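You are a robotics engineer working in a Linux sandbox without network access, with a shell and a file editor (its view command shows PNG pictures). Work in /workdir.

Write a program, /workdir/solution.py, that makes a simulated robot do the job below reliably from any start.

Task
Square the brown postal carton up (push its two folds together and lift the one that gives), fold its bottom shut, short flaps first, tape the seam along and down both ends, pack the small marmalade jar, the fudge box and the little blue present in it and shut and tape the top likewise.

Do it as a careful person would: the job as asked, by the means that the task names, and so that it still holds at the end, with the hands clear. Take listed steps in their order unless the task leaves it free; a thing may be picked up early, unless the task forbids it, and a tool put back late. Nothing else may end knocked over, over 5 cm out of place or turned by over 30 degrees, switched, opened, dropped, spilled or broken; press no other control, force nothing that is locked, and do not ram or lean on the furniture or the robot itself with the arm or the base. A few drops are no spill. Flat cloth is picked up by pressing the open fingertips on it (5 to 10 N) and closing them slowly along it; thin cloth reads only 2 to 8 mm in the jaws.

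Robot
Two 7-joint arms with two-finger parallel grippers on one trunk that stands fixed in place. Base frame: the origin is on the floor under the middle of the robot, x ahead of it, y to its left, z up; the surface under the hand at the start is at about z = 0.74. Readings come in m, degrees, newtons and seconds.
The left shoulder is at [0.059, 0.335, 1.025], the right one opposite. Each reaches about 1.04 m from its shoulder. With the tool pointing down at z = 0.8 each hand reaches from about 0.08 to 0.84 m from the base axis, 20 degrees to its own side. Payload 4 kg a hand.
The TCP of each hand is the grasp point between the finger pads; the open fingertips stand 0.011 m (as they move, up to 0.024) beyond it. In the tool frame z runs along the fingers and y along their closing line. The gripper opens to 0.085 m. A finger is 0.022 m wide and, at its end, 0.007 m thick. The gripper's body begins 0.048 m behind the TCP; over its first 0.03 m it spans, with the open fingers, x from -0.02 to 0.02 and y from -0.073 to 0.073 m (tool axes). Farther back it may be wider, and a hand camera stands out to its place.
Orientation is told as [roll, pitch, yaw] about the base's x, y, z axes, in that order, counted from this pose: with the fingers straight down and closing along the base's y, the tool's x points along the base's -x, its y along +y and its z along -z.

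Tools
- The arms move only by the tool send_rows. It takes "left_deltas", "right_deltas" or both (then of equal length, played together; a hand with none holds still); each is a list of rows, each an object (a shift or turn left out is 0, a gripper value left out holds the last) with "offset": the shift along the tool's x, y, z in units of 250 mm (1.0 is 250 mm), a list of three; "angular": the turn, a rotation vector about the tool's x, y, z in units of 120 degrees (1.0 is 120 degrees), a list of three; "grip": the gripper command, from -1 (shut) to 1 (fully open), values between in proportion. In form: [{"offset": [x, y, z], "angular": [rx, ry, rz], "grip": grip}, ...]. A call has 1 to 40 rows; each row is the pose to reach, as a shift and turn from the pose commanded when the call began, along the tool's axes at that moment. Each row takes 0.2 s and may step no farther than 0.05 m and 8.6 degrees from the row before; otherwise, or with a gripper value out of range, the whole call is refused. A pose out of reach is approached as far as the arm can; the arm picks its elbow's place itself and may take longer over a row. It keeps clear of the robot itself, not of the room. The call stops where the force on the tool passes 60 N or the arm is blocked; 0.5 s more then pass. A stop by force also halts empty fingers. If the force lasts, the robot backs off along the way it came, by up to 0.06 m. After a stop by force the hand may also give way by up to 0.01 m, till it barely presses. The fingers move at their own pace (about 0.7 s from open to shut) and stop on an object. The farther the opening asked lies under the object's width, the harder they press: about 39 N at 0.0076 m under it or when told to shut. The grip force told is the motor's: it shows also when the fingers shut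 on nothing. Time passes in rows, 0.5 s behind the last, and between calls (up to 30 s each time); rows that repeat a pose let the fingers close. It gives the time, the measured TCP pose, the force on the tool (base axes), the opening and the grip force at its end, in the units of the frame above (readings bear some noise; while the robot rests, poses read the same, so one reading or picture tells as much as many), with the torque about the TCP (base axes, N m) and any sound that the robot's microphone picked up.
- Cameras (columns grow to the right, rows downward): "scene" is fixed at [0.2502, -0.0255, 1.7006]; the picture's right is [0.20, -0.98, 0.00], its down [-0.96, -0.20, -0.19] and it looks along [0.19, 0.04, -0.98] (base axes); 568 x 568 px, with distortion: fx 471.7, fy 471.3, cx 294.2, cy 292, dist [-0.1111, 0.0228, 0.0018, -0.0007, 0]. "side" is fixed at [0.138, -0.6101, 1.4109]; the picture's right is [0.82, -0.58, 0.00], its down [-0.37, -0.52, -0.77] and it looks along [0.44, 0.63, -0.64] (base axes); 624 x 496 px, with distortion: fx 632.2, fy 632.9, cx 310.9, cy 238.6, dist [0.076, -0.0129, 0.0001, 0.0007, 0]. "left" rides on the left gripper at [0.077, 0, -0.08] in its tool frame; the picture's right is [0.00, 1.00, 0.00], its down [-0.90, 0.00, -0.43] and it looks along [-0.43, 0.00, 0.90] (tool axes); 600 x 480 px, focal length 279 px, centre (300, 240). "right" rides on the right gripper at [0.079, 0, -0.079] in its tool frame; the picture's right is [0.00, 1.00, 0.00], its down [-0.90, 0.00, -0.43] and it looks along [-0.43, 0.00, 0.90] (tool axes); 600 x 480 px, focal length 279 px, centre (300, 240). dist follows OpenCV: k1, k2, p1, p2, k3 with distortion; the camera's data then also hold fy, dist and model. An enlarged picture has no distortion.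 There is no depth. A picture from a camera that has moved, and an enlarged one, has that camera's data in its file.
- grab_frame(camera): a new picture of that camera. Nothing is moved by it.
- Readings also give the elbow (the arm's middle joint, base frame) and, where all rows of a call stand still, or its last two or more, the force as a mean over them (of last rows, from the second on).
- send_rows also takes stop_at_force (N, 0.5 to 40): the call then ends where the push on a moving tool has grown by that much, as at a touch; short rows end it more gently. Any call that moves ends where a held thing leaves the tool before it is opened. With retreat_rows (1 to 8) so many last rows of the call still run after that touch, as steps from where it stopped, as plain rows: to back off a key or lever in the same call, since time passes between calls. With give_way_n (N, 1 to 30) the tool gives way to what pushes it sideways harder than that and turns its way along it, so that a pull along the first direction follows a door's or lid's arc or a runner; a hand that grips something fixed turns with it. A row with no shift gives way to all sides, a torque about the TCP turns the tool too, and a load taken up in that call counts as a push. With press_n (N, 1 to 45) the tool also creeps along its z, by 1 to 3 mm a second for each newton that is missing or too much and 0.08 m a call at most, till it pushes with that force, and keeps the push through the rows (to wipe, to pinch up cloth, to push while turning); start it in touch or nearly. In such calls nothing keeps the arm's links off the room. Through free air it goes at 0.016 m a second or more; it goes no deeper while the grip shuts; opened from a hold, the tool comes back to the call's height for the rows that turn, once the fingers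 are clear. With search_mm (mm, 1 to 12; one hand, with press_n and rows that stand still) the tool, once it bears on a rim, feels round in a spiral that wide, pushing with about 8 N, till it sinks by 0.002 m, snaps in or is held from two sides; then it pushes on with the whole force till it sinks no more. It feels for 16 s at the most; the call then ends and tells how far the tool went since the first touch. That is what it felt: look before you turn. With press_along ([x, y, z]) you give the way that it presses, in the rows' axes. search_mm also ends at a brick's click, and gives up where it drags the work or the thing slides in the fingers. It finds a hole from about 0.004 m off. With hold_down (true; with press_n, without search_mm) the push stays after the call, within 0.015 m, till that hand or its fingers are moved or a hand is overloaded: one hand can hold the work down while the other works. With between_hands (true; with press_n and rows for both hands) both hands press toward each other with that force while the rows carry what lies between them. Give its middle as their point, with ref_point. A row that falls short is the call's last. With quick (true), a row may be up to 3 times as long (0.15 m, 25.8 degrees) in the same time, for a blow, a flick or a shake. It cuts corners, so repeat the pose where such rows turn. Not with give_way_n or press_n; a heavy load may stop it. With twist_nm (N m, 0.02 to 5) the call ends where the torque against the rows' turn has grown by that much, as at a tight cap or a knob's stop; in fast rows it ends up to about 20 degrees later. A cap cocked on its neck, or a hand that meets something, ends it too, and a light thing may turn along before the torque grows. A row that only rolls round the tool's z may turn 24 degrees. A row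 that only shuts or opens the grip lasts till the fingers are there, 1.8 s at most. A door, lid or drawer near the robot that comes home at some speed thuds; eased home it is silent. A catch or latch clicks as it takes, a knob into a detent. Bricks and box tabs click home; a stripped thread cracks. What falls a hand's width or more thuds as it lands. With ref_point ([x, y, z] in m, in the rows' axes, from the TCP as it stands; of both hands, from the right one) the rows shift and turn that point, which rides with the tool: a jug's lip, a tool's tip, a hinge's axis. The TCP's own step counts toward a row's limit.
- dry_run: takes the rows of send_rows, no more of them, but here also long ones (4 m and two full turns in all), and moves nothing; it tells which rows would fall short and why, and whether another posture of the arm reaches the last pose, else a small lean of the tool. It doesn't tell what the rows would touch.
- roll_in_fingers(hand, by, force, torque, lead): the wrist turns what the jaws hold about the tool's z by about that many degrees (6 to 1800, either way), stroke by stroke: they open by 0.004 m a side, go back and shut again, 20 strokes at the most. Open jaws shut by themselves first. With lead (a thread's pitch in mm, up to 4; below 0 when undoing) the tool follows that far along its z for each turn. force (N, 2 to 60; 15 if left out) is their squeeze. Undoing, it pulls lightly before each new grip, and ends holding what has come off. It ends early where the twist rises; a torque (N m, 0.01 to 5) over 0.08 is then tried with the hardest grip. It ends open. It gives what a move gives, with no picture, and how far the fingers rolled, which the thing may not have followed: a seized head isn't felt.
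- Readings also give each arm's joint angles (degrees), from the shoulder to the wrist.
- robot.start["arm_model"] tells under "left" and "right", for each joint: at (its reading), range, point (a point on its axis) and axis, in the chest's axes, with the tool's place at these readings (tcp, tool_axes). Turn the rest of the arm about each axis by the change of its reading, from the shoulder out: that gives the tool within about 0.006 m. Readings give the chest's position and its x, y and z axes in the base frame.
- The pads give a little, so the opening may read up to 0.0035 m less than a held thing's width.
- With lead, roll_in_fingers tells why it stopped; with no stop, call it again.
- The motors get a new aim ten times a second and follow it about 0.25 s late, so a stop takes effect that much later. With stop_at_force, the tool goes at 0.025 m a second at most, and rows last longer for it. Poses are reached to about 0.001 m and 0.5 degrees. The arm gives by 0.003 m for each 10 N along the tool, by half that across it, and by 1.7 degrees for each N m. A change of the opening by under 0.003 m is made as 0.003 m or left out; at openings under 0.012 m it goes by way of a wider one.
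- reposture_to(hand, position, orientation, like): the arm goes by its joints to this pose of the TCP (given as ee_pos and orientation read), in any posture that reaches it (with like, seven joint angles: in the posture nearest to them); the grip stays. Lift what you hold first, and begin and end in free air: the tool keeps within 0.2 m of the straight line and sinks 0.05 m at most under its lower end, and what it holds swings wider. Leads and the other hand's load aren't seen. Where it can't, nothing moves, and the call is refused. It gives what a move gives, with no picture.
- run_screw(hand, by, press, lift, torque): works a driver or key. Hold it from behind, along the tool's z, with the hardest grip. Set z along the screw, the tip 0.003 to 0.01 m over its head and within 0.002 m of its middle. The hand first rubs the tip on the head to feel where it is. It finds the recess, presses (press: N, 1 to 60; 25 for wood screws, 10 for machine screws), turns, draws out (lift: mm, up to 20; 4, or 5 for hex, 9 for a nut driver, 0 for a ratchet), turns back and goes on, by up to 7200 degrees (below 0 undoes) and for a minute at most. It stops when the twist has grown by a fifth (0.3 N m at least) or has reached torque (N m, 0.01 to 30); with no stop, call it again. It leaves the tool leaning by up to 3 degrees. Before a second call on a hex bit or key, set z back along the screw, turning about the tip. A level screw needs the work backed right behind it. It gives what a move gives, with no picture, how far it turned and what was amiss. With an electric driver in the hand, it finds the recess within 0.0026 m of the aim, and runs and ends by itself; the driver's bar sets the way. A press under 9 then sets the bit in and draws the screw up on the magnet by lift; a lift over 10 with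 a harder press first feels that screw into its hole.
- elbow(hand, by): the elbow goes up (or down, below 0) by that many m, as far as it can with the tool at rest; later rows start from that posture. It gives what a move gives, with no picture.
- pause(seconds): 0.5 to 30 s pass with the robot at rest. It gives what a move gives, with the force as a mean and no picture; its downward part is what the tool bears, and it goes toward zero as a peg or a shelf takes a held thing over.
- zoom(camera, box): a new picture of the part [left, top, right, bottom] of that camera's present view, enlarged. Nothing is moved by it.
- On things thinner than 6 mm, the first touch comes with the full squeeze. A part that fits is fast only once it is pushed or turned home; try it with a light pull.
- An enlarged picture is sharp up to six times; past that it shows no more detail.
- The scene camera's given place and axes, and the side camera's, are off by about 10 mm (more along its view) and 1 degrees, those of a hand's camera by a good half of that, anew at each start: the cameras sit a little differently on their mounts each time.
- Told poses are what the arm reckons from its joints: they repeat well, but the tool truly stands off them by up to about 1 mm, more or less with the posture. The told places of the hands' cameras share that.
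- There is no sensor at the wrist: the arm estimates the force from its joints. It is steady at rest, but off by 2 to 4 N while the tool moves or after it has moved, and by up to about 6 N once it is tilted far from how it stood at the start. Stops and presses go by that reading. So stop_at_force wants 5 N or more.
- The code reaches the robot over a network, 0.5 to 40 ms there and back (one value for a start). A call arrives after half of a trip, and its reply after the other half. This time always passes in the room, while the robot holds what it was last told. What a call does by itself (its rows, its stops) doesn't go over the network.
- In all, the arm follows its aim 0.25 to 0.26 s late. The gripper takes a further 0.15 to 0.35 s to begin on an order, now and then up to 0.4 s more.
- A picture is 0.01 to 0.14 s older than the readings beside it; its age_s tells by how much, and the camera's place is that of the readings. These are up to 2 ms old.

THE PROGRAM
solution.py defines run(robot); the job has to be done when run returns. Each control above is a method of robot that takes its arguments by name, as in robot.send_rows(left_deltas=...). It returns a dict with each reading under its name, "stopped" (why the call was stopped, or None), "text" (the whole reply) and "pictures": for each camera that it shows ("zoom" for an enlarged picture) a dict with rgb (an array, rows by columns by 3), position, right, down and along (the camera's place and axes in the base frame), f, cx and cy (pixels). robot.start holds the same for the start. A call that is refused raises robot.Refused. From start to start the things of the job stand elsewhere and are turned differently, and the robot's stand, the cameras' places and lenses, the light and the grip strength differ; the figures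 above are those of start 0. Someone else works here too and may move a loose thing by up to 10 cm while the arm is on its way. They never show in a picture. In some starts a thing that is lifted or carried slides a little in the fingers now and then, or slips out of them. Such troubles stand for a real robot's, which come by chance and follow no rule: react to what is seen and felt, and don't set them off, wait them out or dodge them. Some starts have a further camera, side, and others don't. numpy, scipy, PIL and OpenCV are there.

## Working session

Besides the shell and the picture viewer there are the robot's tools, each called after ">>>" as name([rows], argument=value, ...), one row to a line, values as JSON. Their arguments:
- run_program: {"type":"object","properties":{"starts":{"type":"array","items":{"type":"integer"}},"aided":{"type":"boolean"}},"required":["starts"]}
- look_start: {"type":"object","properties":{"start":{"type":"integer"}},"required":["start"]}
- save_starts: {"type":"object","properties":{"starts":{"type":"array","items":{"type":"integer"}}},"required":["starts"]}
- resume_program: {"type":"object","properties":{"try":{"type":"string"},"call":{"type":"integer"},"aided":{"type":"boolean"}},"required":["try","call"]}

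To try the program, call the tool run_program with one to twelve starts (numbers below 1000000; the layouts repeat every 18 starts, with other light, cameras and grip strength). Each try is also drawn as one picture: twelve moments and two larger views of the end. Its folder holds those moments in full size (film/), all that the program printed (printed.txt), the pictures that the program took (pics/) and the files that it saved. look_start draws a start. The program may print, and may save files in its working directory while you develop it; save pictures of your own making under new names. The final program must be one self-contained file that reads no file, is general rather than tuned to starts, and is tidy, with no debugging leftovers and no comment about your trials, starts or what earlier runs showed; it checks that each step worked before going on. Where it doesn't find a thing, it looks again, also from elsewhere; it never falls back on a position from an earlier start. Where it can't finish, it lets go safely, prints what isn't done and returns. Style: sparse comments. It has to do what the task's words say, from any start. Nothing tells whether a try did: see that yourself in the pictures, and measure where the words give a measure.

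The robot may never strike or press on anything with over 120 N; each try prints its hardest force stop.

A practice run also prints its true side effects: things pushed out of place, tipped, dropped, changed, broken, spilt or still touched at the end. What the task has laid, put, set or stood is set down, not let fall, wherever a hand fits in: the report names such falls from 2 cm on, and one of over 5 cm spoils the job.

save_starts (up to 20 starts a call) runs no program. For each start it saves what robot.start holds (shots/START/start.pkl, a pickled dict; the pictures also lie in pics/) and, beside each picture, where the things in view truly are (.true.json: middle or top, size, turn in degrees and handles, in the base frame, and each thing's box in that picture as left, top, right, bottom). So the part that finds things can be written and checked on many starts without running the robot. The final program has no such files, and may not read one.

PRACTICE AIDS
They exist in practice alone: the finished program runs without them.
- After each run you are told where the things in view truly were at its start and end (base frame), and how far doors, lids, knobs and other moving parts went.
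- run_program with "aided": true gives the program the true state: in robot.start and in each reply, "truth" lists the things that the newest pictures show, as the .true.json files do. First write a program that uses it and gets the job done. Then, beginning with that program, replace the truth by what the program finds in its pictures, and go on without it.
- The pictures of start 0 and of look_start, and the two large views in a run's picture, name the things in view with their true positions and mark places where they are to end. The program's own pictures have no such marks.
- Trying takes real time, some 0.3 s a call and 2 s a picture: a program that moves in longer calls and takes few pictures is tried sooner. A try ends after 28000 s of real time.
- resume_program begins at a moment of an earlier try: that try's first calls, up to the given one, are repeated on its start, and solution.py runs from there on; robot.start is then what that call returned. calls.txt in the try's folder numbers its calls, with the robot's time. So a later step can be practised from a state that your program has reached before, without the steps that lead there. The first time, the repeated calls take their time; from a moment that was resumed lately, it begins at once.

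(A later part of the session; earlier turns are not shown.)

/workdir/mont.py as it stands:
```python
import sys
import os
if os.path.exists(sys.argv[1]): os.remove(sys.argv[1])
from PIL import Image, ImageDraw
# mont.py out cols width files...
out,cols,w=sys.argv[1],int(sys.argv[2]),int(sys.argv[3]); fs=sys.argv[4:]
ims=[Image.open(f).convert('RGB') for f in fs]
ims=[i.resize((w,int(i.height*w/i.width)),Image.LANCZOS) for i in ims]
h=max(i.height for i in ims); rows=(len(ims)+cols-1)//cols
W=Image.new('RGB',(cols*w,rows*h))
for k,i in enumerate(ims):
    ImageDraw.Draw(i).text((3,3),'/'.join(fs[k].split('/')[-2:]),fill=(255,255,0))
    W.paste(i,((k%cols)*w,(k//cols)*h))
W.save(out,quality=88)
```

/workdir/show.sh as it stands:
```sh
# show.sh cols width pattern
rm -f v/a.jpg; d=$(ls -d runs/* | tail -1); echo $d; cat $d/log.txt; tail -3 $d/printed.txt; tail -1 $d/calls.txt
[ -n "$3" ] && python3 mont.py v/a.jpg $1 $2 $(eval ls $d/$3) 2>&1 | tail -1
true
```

>>> run_program(starts=[11], aided=true)

```text
start 11: the program ran to its end; ended at 277 s after 118 calls; force stops 0; side effects: none; picture: runs/039_start11/film.png
truly, at the start (base frame, m): brown postal carton middle [0.4, -0.115, 0.742], turned -90.0 degrees; small marmalade jar middle [0.466, 0.098, 0.772], turned -97.0 degrees; brown postal carton inside top [0.35, -0.115, 0.818], turned -90.0 degrees; fudge box middle [0.387, 0.108, 0.76], turned -94.0 degrees; little blue present middle [0.308, 0.118, 0.762], turned -99.0 degrees; brown postal carton back top flap middle [0.494, -0.265, 0.751], turned to 0.0 degrees (shut 90.0, open 0.0); brown postal carton right top flap middle [0.49, -0.295, 0.744], turned to -0.0 degrees (shut 90.0, open 0.0); brown postal carton back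 wall middle [0.4, -0.265, 0.751], turned to 178.0 degrees (shut 90.0, open 0.0); brown postal carton right wall middle [0.4, -0.295, 0.744], turned to 2.0 degrees (shut 90.0, open 0.0); red present tray middle [0.387, 0.108, 0.746], turned -97.0 degrees; brown postal carton front top flap middle [0.494, -0.115, 0.742], turned to 0.0 degrees (shut 90.0, open 0.0); brown postal carton left top flap middle [0.49, -0.085, 0.748], turned to 0.0 degrees (shut 90.0, open 0.0); brown postal carton back bottom flap middle [0.306, -0.265, 0.751], turned to 0.0 degrees (shut 90.0, open 0.0); brown postal carton left wall middle [0.4, -0.085, 0.748], turned to 2.0 degrees (shut 90.0, open 0.0); brown postal carton right bottom flap middle [0.31, -0.295, 0.744], turned to -0.0 degrees (shut 90.0, open 0.0); carton leaflet middle [0.76, -0.17, 0.873], turned -90.0 degrees
truly, at the end (base frame, m): brown postal carton middle [0.418, -0.1, 0.797], turned 12.0 degrees; small marmalade jar middle [0.466, 0.098, 0.772], turned -97.0 degrees; brown postal carton inside top [0.434, -0.175, 0.748], turned 12.0 degrees; fudge box middle [0.387, 0.108, 0.76], turned -94.0 degrees; little blue present middle [0.308, 0.118, 0.762], turned -99.0 degrees; brown postal carton back top flap middle [0.449, -0.25, 0.891], turned to 1.3 degrees (shut 90.0, open 0.0); brown postal carton front top flap middle [0.418, -0.1, 0.891], turned to 0.2 degrees (shut 90.0, open 0.0); brown postal carton right top flap middle [0.538, -0.153, 0.887], turned to 0.0 degrees (shut 90.0, open 0.0); brown postal carton left top flap middle [0.33, -0.198, 0.887], turned to 0.3 degrees (shut 90.0, open 0.0); brown postal carton back wall middle [0.45, -0.25, 0.797], turned to 89.7 degrees (shut 90.0, open 0.0);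 brown postal carton right wall middle [0.538, -0.153, 0.797], turned to 90.3 degrees (shut 90.0, open 0.0); brown postal carton left wall middle [0.329, -0.198, 0.797], turned to 90.3 degrees (shut 90.0, open 0.0); red present tray middle [0.387, 0.108, 0.746], turned -97.0 degrees; brown postal carton back bottom flap middle [0.442, -0.213, 0.742], turned to 90.0 degrees (shut 90.0, open 0.0); brown postal carton left bottom flap middle [0.367, -0.19, 0.746], turned to 89.9 degrees (shut 90.0, open 0.0); brown postal carton right bottom flap middle [0.501, -0.161, 0.746], turned to 89.9 degrees (shut 90.0, open 0.0)
truly, parts that move: brown postal carton back top flap turns from 90 (shut) to 0 (open) degrees: 0 at the start, 0 to 2.3 on the way, 1.3 at the end; brown postal carton right top flap turns from 90 (shut) to 0 (open) degrees: -0 at the start, -0 to -0 on the way, 0 at the end; brown postal carton back wall turns from 90 (shut) to 0 (open) degrees: 178 at the start, 46.8 to 178 on the way, 89.7 at the end; brown postal carton right wall turns from 90 (shut) to 0 (open) degrees: 2 at the start, 2 to 133.2 on the way, 90.3 at the end; brown postal carton front top flap turns from 90 (shut) to 0 (open) degrees: 0 at the start, 0 to 1.4 on the way, 0.2 at the end; brown postal carton left top flap turns from 90 (shut) to 0 (open) degrees: 0 at the start, 0 to 0.3 on the way, 0.3 at the end; brown postal carton back bottom flap turns from 90 (shut) to 0 (open) degrees: 0 at the start, 0 to 90.3 on the way, 90 at the end; brown postal carton left wall turns from 90 (shut) to 0 (open) degrees: 2 at the start, 2 to 133.2 on the way, 90.3 at the end
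```

```bash
cd /workdir; bash show.sh 3 500 '{e_left,f_left,f_right,g_left,g_scene,h_right}.png'
```

```text
runs/039_start11
#17 a C[0.416, -0.087, 0.848] y-78.0 t85 bw=94 FL[0, 0, -1] FR[2, -2, 0]
   q [-1, 18, -13, 104, -54, 61, 89] [-77, 42, -67, 90, -10, 82, 123]
   frame [0.432, -0.162, 0.8485] 12.5288 43.9
   q [5, 47, -20, 115, -85, 40, 125] [-74, 83, -68, 120, 11, 26, 151]
   q [7, 43, -21, 113, -80, 40, 116] [-36, 67, -43, 76, -8, 90, 84]
#28 b C[0.419, -0.099, 0.871] y-168.0 t90  FL[2, -2, 1] FR[1, -2, 2]
   q [-2, 18, -14, 103, -53, 61, 88] [-77, 42, -67, 90, -11, 83, 124]
   frame [0.4345, -0.1745, 0.871] 12.0 64.7
#41 c C[0.419, -0.097, 0.871] y-167.0 t90 bw=92 lbf=83 rbf=85 FL[1, -2, 0] FR[-2, -2, 2]
   q [-1, 18, -12, 104, -54, 62, 89] [-79, 48, -76, 90, -4, 81, 116]
   frame [0.4345, -0.1725, 0.871] 13.0 102.7
#52 d C[0.418, -0.099, 0.871] y-167.0 t90 bbf=52 fbf=52 lbf=87 rbf=87 FL[0, -2, 0] FR[1, -3, 1]
   q [-2, 17, -13, 105, -54, 61, 88] [-78, 48, -76, 89, -4, 82, 116]
   frame [0.435, -0.174, 0.871] 13.0 122.6
#59  gun [0.42, -0.509, 0.769] y0.0 t0 FR[0.1, -0.4, -0.3] TR[0.07, -0.22, -0.08] op0.0220 q[-48, 38, -23, 118, 30, 29, 2] inhand [0.037, -0.018, 0.004]
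#61  gun [0.418, -0.477, 0.918] y-30.0 t47 FR[-1.4, -2.0, -2.7] TR[0.18, -0.16, -0.33] op0.0220 q[-36, 48, -20, 71, 6, 107, -13] inhand [0.037, -0.017, 0.006]
#62  gun [0.465, -0.409, 1.111] y59.0 t92 FR[1.0, -1.8, -3.5] TR[-0.11, -0.07, 0.04] op0.0220 q[-88, 41, -49, 109, -58, 81, -49] inhand [0.037, -0.017, 0.006]
#63 [0.135, 0.02, -6.0]  C[0.417, -0.099, 0.871] y-168.0 t90  FL[-2, 1, 10] FR[-2, -2, -2] g[37, -17, 6]
#64 [0.13, -0.06, -6.0]  C[0.417, -0.099, 0.871] y-168.0 t90  FL[-2, 1, 10] FR[-2, -4, -2] g[37, -17, 6]
   q [86, 37, 34, 83, -4, 46, -42] [-28, 71, -45, 61, -43, 88, -71]
#65 [0.109, -0.06, -6.0]  C[0.417, -0.099, 0.871] y-167.0 t90  FL[-2, 1, 10] FR[2, -1, -2] g[37, -19, 6]
#66 [0.109, -0.012, -6.0]  C[0.417, -0.099, 0.871] y-167.0 t90  FL[-2, 1, 10] FR[2, -2, -2] g[37, -19, 6]
#67 [0.1085, 0.0075, -6.0]  C[0.417, -0.099, 0.871] y-167.0 t90  FL[-2, 1, 10] FR[0, -3, 1] g[37, -18, 6]
   #68  !heard:rip
#68 [0.0865, 0.009, -3.0]  C[0.417, -0.099, 0.871] y-167.0 t90  FL[-2, 1, 10] FR[5, 0, 5] g[36, -21, 6]
   #69  !heard:rip
#69 [0.02, 0.009, 5.0]  C[0.417, -0.099, 0.871] y-167.0 t90  FL[-2, 1, 9] FR[-2, -2, 10] g[34, -28, 5]
   #70  !heard:rip STOP stopped in row 3 (left hand): the held thing left the tool; the comman
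#74 held  C[0.417, -0.099, 0.871] y-167.0 t90  FL[0, 0, 10] FR[-1, -2, 5] g[41, -16, 3]
   #75  !heard:rip, rip, rip, rip
#75 [-0.08, 0.0065, 35.0]  C[0.417, -0.1, 0.871] y-167.0 t90  FL[1, -1, 9] FR[-2, -3, 3] g[38, -18, 3]
   #76  !heard:rip, rip
#76 [-0.1015, 0.0055, 42.0]  C[0.417, -0.1, 0.871] y-167.0 t90  FL[1, -1, 9] FR[-1, -2, 6] g[38, -19, 3]
#77 [-0.1245, 0.002, 48.0]  C[0.417, -0.1, 0.871] y-167.0 t90  FL[1, 0, 10] FR[-1, -3, -2] g[38, -16, 3]
#78 [-0.13, -0.022, 50.0]  C[0.417, -0.1, 0.871] y-167.0 t90  FL[1, 0, 10] FR[-3, -1, -2] g[38, -17, 3]
   near limit [('right', [-85, 59, -61, 135, -24, 71, 6])]
   #79  !heard:rip
#79 [-0.111, -0.022, 50.0]  C[0.419, -0.099, 0.871] y-167.0 t90  FL[3, 0, 9] FR[-8, -5, -1] g[40, -14, 2]
   #80  !heard:rip
#80 [-0.111, -0.058, 50.0]  C[0.419, -0.099, 0.871] y-167.0 t90  FL[3, 0, 9] FR[-6, -5, 0] g[39, -14, 2]
   q [19, 30, -25, 99, -21, 26, 56] [-79, 64, -56, 133, -22, 66, 6]
   #81  !heard:snap
#81 [-0.118, -0.06, 34.0]  C[0.421, -0.099, 0.871] y-166.0 t90  FL[4, 0, 8] FR[-8, -6, 2] g[40, -15, 2]
#82 [-0.05, 0.06, 5.0]  C[0.42, -0.099, 0.871] y-166.0 t90  FL[3, -1, 8] FR[-2, -4, -2] g[40, -17, 4]
#84  gun [0.411, -0.471, 0.897] y-30.0 t80 FR[-1.0, -3.0, -1.7] TR[0.29, -0.41, -0.54] op0.0220 q[-22, 46, 10, 72, -6, 107, 2] inhand [0.045, -0.018, 0.027]
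#85  gun [0.424, -0.509, 0.769] y0.0 t1 FR[-0.2, -2.9, -3.2] TR[0.4, 0.05, -0.09] op0.0220 q[-32, 36, 0, 119, 1, 26, 30] inhand [0.04, -0.018, 0.004]
#94 e C[0.419, -0.099, 0.871] y-166.0 t90  FL[1, -1, 1] FR[0, 0, 1]
   q [-7, 19, -20, 103, -51, 59, 87] [-76, 41, -65, 90, -12, 83, 125]
   frame [0.438, -0.1735, 0.871] 14.0 231.6
#98 clamped  C[0.42, -0.099, 0.871] y-166.0 t90  FL[-3, 6, 3] FR[3, -7, 2]
   q [1, 46, -30, 114, -80, 33, 118] [-74, 80, -69, 116, 5, 32, 154]
#99 turned  C[0.418, -0.1, 0.858] y119.0 t89  FL[0, 5, 1] FR[2, -9, 1]
   q [1, 48, -30, 113, -78, 33, 118] [-36, 69, -41, 75, -7, 89, 85]
#100 down  C[0.419, -0.1, 0.849] y118.0 t89  FL[-1, 4, 3] FR[1, -9, 2]
#105 f C[0.418, -0.1, 0.849] y103.0 t90  FL[2, -1, 0] FR[2, -1, 1]
   q [-8, 19, -22, 103, -50, 59, 86] [-76, 40, -64, 90, -12, 82, 126]
   frame [0.4345, -0.175, 0.849] 12.4174 251.9
#109 clamped  C[0.42, -0.1, 0.849] y103.0 t90  FL[0, 9, 2] FR[1, -10, 2]
   q [2, 50, -30, 116, -85, 32, 126] [-77, 83, -68, 120, 10, 28, 152]
#110 turned  C[0.418, -0.1, 0.806] y12.0 t89  FL[-1, 5, 3] FR[0, -10, 1]
   q [1, 54, -29, 113, -83, 32, 127] [-35, 72, -39, 75, -6, 87, 87]
#111 down  C[0.419, -0.101, 0.797] y12.0 t90  FL[-1, 4, 7] FR[-1, -8, 3]
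#116 g C[0.418, -0.1, 0.797] y12.0 t90  FL[3, -1, 2] FR[0, -2, 0]
   q [-7, 19, -21, 103, -51, 60, 87] [-76, 41, -65, 90, -12, 83, 125]
   frame [0.434, -0.175, 0.797] 12.0 272.1
[[1.0, 0.0018, 0.0052, 0.4498], [0.0017, -1.0, 0.0018, 0.03], [0.0052, -0.0017, -1.0, 1.0001], [0.0, 0.0, 0.0, 1.0]]
118 276.5 s grab_frame
```

View /workdir/v/a.jpg

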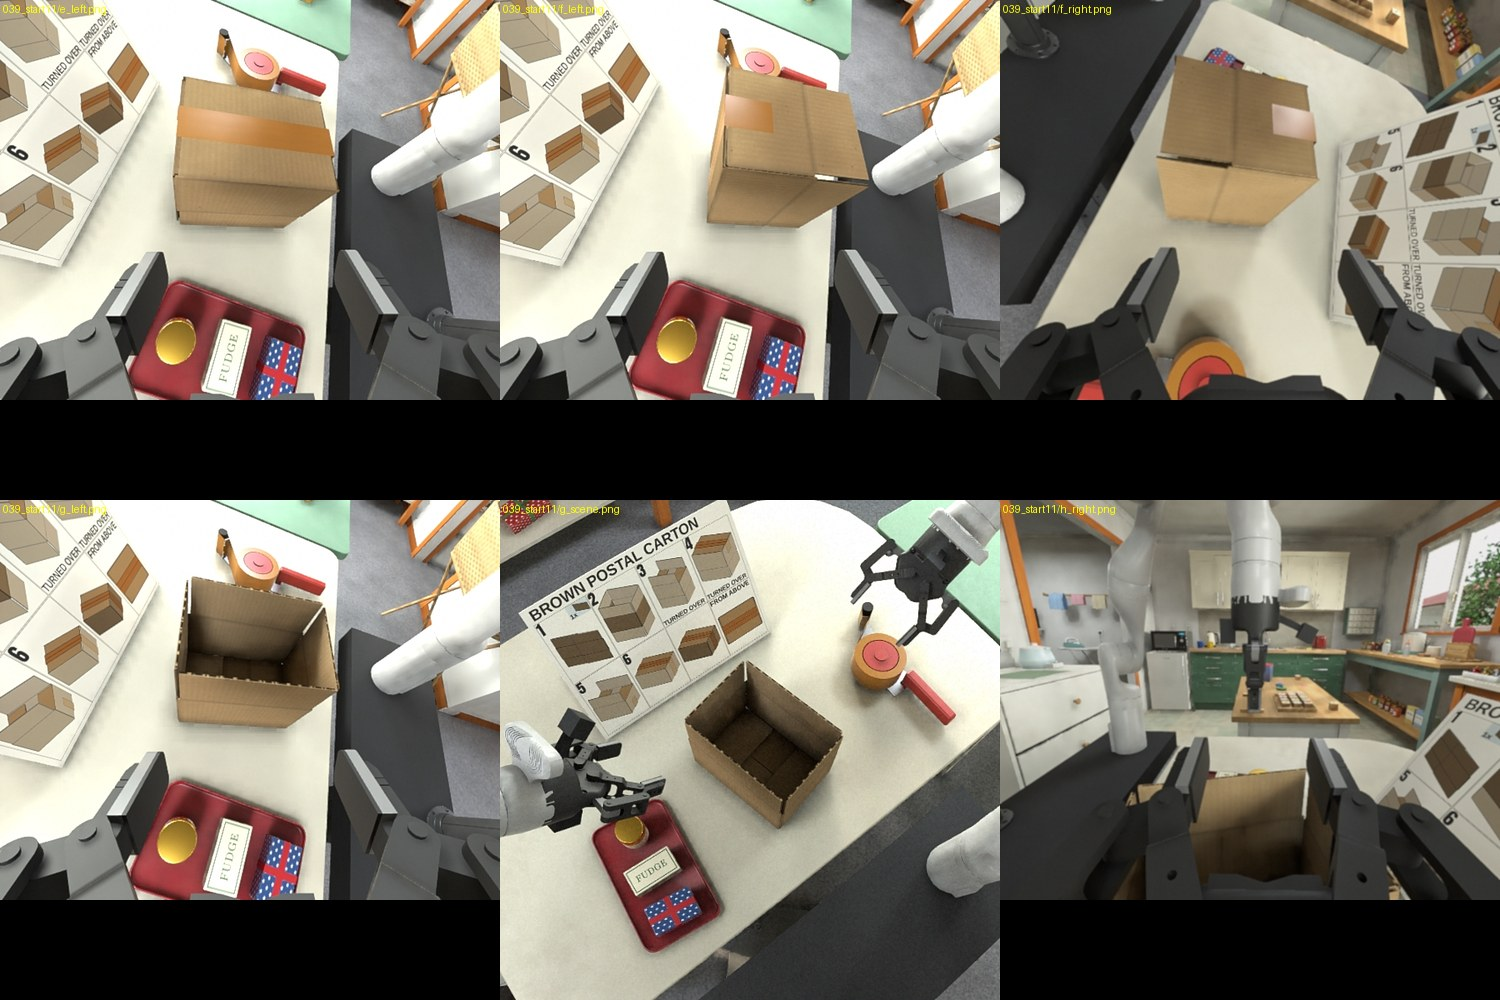

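```bash
cd /workdir; wc src/*; cat src/base.py
```

```text
  303  1462 11137 src/base.py
   70   294  3976 src/dev.py
  188  1141  8929 src/job.py
   33    86  1767 src/old13.py
   35    96  2096 src/old25.py
   33    77  1919 src/old30.py
   14    25   757 src/x1.py
  676  3181 30581 total
import re

import cv2
import numpy as np
from scipy.optimize import least_squares
from scipy.spatial.transform import Rotation as Rot

X, Y, Z = np.eye(3)
DOWN = np.diag([-1.0, 1.0, -1.0])
HANDS = ("left", "right")
SIDE = {"left": 1, "right": -1}
OPEN = 0.085

# The carton's inner length and width, wall height, flap length and board thickness.
LENGTH, WIDTH, HEIGHT, FLAP, BOARD = 0.21, 0.15, 0.111, 0.0755, 0.0035


class Trouble(Exception):
    pass


def vec(*a):
    return np.array(a, float)


def unit(v):
    return np.asarray(v, float) / np.linalg.norm(v)


def sin(deg):
    return np.sin(np.radians(deg))


def cos(deg):
    return np.cos(np.radians(deg))


def turn(axis, deg):
    return Rot.from_rotvec(unit(axis) * np.radians(deg)).as_matrix()


def pose(p=(0, 0, 0), R=np.eye(3)):
    T = np.eye(4)
    T[:3, :3], T[:3, 3] = R, p
    return T


def flat(x, y, z, yaw):
    return pose((x, y, z), turn(Z, yaw))


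def yaw_of(T):
    return np.degrees(np.arctan2(T[1, 0], T[0, 0]))


def wrap(deg, period=360):
    return (deg + period / 2) % period - period / 2


def inv(T):
    return np.linalg.inv(T)


def apply(T, P):
    return np.asarray(P, float) @ T[:3, :3].T + T[:3, 3]


def shifted(T, d):
    return pose(T[:3, 3] + d, T[:3, :3])


def about(point, axis, deg):
    R = turn(axis, deg)
    return pose(point - R @ point, R)


def blend(A, B, t):
    w = Rot.from_matrix(B[:3, :3] @ A[:3, :3].T).as_rotvec()
    return pose(A[:3, 3] + t * (B[:3, 3] - A[:3, 3]), Rot.from_rotvec(w * t).as_matrix() @ A[:3, :3])


def gap(A, B):
    return (np.linalg.norm(A[:3, 3] - B[:3, 3]),
            np.degrees(Rot.from_matrix(B[:3, :3] @ A[:3, :3].T).magnitude()))


def axes(z, x):
    z = unit(z)
    x = unit(x - z * (x @ z))
    return np.c_[x, np.cross(z, x), z]


def tip_length(opening):
    return np.sqrt(0.0575 ** 2 - (opening / 2 - 0.0057) ** 2) - 0.033


def tip_at(point, R, opening, edge=0):
    """The TCP pose that puts the fingertips' middle (or their edge at tool x = edge * 11 mm) at the point."""
    return pose(np.asarray(point, float) - R @ vec(0.011 * edge, 0, tip_length(opening)), R)


def inward(hand, tilt, camera):
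    """Fingers down and tilted toward the other hand, with the camera on the outer (1) or inner (-1) side."""
    s = SIDE[hand]
    return turn(X, -s * tilt) @ axes(-Z, s * camera * Y)


def both(make):
    return {h: make(h, SIDE[h]) for h in HANDS}


def chain(keys):
    keys = list(keys)
    return {h: [k[h] for k in keys] for h in keys[0]}


class Arm:
    """Kinematics of one arm, to foresee which poses and wrist turns are within its joints' ranges."""

    def __init__(self, start, hand):
        model = start["arm_model"][hand]
        chest = pose(start["chest position"], np.array(start["chest axes"]).T)
        self.at, self.range = np.array(model["at"]), np.array(model["range"])
        self.points = apply(chest, model["point"])
        self.axes = np.array([unit(a) for a in model["axis"]]) @ chest[:3, :3].T
        self.tool = chest @ pose(model["tcp"], axes(model["tool_axes"][2], np.array(model["tool_axes"][0])))
        self.shoulder = self.points[1]
        self.wrist = apply(inv(self.tool), self.points[5])

    def forward(self, q):
        T, points, axes_ = np.eye(4), [], []
        turns = Rot.from_rotvec(self.axes * np.radians(q - self.at)[:, None]).as_matrix()
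        for p, a, R in zip(self.points, self.axes, turns):
            points.append(apply(T, p))
            axes_.append(T[:3, :3] @ a)
            T = T @ pose(p - R @ p, R)
        T = T @ self.tool
        return T, np.r_[np.cross(axes_, T[:3, 3] - points).T, 0.3 * np.array(axes_).T]

    def follow(self, q, path, elbow=None):
        """The joint angles along a path of close poses, the third tending to the elbow's, and the worst miss."""
        q, out, miss = np.array(q, float), [], 0.0
        for goal in path:
            for i in range(5):
                T, J = self.forward(q)
                e = np.r_[goal[:3, 3] - T[:3, 3], 0.3 * Rot.from_matrix(goal[:3, :3] @ T[:3, :3].T).as_rotvec()]
                drift = np.radians(np.clip((elbow or 0) - q[2], -5, 5)) * np.eye(7)[2] * (i < 2 and elbow is not None)
                q = q + np.degrees(drift + J.T @ np.linalg.solve(J @ J.T + 3e-4 * np.eye(6), e - J @ drift))
            miss = max(miss, np.linalg.norm(e))
            out.append(q)
        return np.array(out), miss

    def posture(self, T, elbow):
        q = vec(0, 25, 0, 90, 0, 65, 0)
        return wrap(self.follow(q, sweep(self.forward(q)[0], T) + [T] * 15, elbow)[0][-1])

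    def margin(self, q):
        return np.min(np.minimum(q - self.range[:, 0], self.range[:, 1] - q))

    def within_reach(self, T):
        """The pose, shifted level toward or away from the shoulder as far as the arm needs."""
        d = apply(T, self.wrist) - self.shoulder
        r = np.hypot(d[0], d[1])
        near, far = (np.sqrt(max(k ** 2 - d[2] ** 2, 0.03)) for k in (0.27, 0.71))
        return shifted(T, vec(d[0], d[1], 0) * (np.clip(r, near, far) / r - 1))


def reading(reply, hand):
    R = Rot.from_euler("xyz", reply[hand + "_orientation"], degrees=True).as_matrix() @ DOWN
    return pose(reply[hand + "_ee_pos"], R)


def sweep(A, B, extra=0):
    """Poses from A to B that swing the fingers the short way and roll by so many extra degrees."""
    swings = [Rot.align_vectors([T[:3, 2]], [-Z])[0] for T in (A, B)]
    r0, r1 = (yaw_of(s.as_matrix().T @ T[:3, :3] @ DOWN) for s, T in zip(swings, (A, B)))
    s0, s1 = (s.as_rotvec() for s in swings)
    roll = wrap(r1 - r0) + extra
    n = int(max(np.hypot(roll, np.degrees(np.linalg.norm(s1 - s0))) / 7, gap(A, B)[0] / 0.04)) + 1
    return [pose(A[:3, 3] + t * (B[:3, 3] - A[:3, 3]),
                 Rot.from_rotvec(s0 + t * (s1 - s0)).as_matrix() @ turn(Z, r0 + t * roll) @ DOWN)
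            for t in np.linspace(0, 1, n + 1)[1:]]


class Bot:
    def __init__(self, robot):
        self.robot = robot
        self.last = robot.start
        self.cmd = {h: self.measured(h) for h in HANDS}
        self.holding = {h: None for h in HANDS}
        self.heard = ""
        self.arms = {h: Arm(robot.start, h) for h in HANDS}

    def measured(self, h):
        return reading(self.last, h)

    def force(self, h):
        return np.array(self.last[h + "_wrist_force"])

    def opening(self, h):
        return self.last[h + "_opening"]

    def tip(self, h, edge=0):
        return apply(self.measured(h), (0.011 * edge, 0, tip_length(self.opening(h))))

    def rows(self, h, path, grip=None):
        back = inv(self.cmd[h])
        out = []
        for T in path:
            D = back @ T
            row = {"offset": (D[:3, 3] / 0.25).tolist(),
                   "angular": (np.degrees(Rot.from_matrix(D[:3, :3]).as_rotvec()) / 120).tolist()}
            if grip is not None:
                row["grip"] = float(np.clip(grip / OPEN * 2 - 1, -1, 1))
            out.append(row)
        return out

    def subdivide(self, ways, step, deg):
        paths = {h: [] for h in ways}
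        at = dict(self.cmd)
        for goals in zip(*ways.values()):
            gaps = [gap(at[h], T) for h, T in zip(ways, goals)]
            n = max(1, int(np.ceil(max(max(d / step, a / deg) for d, a in gaps) - 1e-6)))
            for h, T in zip(ways, goals):
                paths[h] += [blend(at[h], T, (i + 1) / n) for i in range(n)]
                at[h] = T
        return paths

    def move(self, ways, step=0.04, deg=8.0, grip=None, **options):
        """Takes each hand through its poses, in step with the other. Returns why it was stopped, if it was."""
        ways = {h: [w] if isinstance(w, np.ndarray) else list(w) for h, w in ways.items()}
        misses = 0
        for _ in range(60):
            paths = self.subdivide(ways, step, deg)
            total = len(next(iter(paths.values())))
            n = 1
            while n < min(total, 40) and all(gap(self.cmd[h], paths[h][n])[1] < 170 for h in ways):
                n += 1
            self.last = self.robot.send_rows(
                **{h + "_deltas": self.rows(h, paths[h][:n], grip) for h in ways}, **options)
            self.heard += self.last.get("heard", "") + " "
            short = next((self.last[key] for key in self.last if "out of reach" in key), None)
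            why = self.last["stopped"]
            for h in ways:
                self.cmd[h] = self.measured(h) if why or short else paths[h][n - 1]
            if why:
                if "left the tool" not in why or any(self.holding[h] and h + " hand" in why for h in HANDS):
                    return why
                row = re.search(r"row (\d+)", why)
                n = min(int(row.group(1)), n) - 1 if row else n - 1
            elif short:
                n = int(re.search(r"row (\d+)", short).group(1))
                misses += 1
                if n == total or misses > 3:
                    raise Trouble("a pose is out of reach: " + short)
            elif n == total:
                return None
            ways = {h: paths[h][n:] for h in ways}
        return "the move was interrupted again and again"

    def go(self, ways, step=0.04, **options):
        why = self.move(ways, step, **options)
        if why:
            raise Trouble(why)

    def grip(self, hands, opening):
        return self.move({h: [self.cmd[h]] * 2 for h in hands}, grip=opening)

    def route(self, h, goal, height):
        """Up to the height, across and down, with the wrist rolling the way that it can. Also how well it fits."""
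        arm = self.arms[h]
        a, b = (arm.within_reach(shifted(T, Z * (height - T[2, 3]))) if height > T[2, 3] else T
                for T in (self.cmd[h], goal))
        best = None
        for extra in (0, 360, -360):
            parts = [sweep(self.cmd[h], a), sweep(a, b, extra), sweep(b, goal)]
            parts[1][:-1] = map(arm.within_reach, parts[1][:-1])
            q, miss = arm.follow(self.last[h + "_joint angles"], sum(parts, []))
            fit = min(arm.margin(q[-1]), arm.margin(q) + 10) - 1000 * miss
            if best is None or fit > best[0]:
                best = fit, parts
            if abs(q[-1, 6]) < 180:
                break
        return best

    def travel(self, goals, height=0.0, grip=None):
        routes = {h: self.route(h, T, height)[1] for h, T in goals.items()}
        ways = {h: [] for h in goals}
        for k in range(3):
            n = max(len(parts[k]) for parts in routes.values())
            for h, parts in routes.items():
                ways[h] += [parts[k][int(np.ceil((i + 1) * len(parts[k]) / n)) - 1] for i in range(n)]
        self.go(ways, 0.048, deg=8.5, grip=grip)

    def pause(self, seconds):
        self.last = self.robot.pause(seconds=seconds)

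    def reposture(self, h, T, elbow):
        self.last = self.robot.reposture_to(
            hand=h, position=T[:3, 3].tolist(), like=self.arms[h].posture(T, elbow).tolist(),
            orientation=Rot.from_matrix(T[:3, :3] @ turn(Y, 1e-3) @ DOWN).as_euler("xyz", degrees=True).tolist())
        self.cmd[h] = self.measured(h) if self.last["stopped"] else T
        return self.last["stopped"]
```

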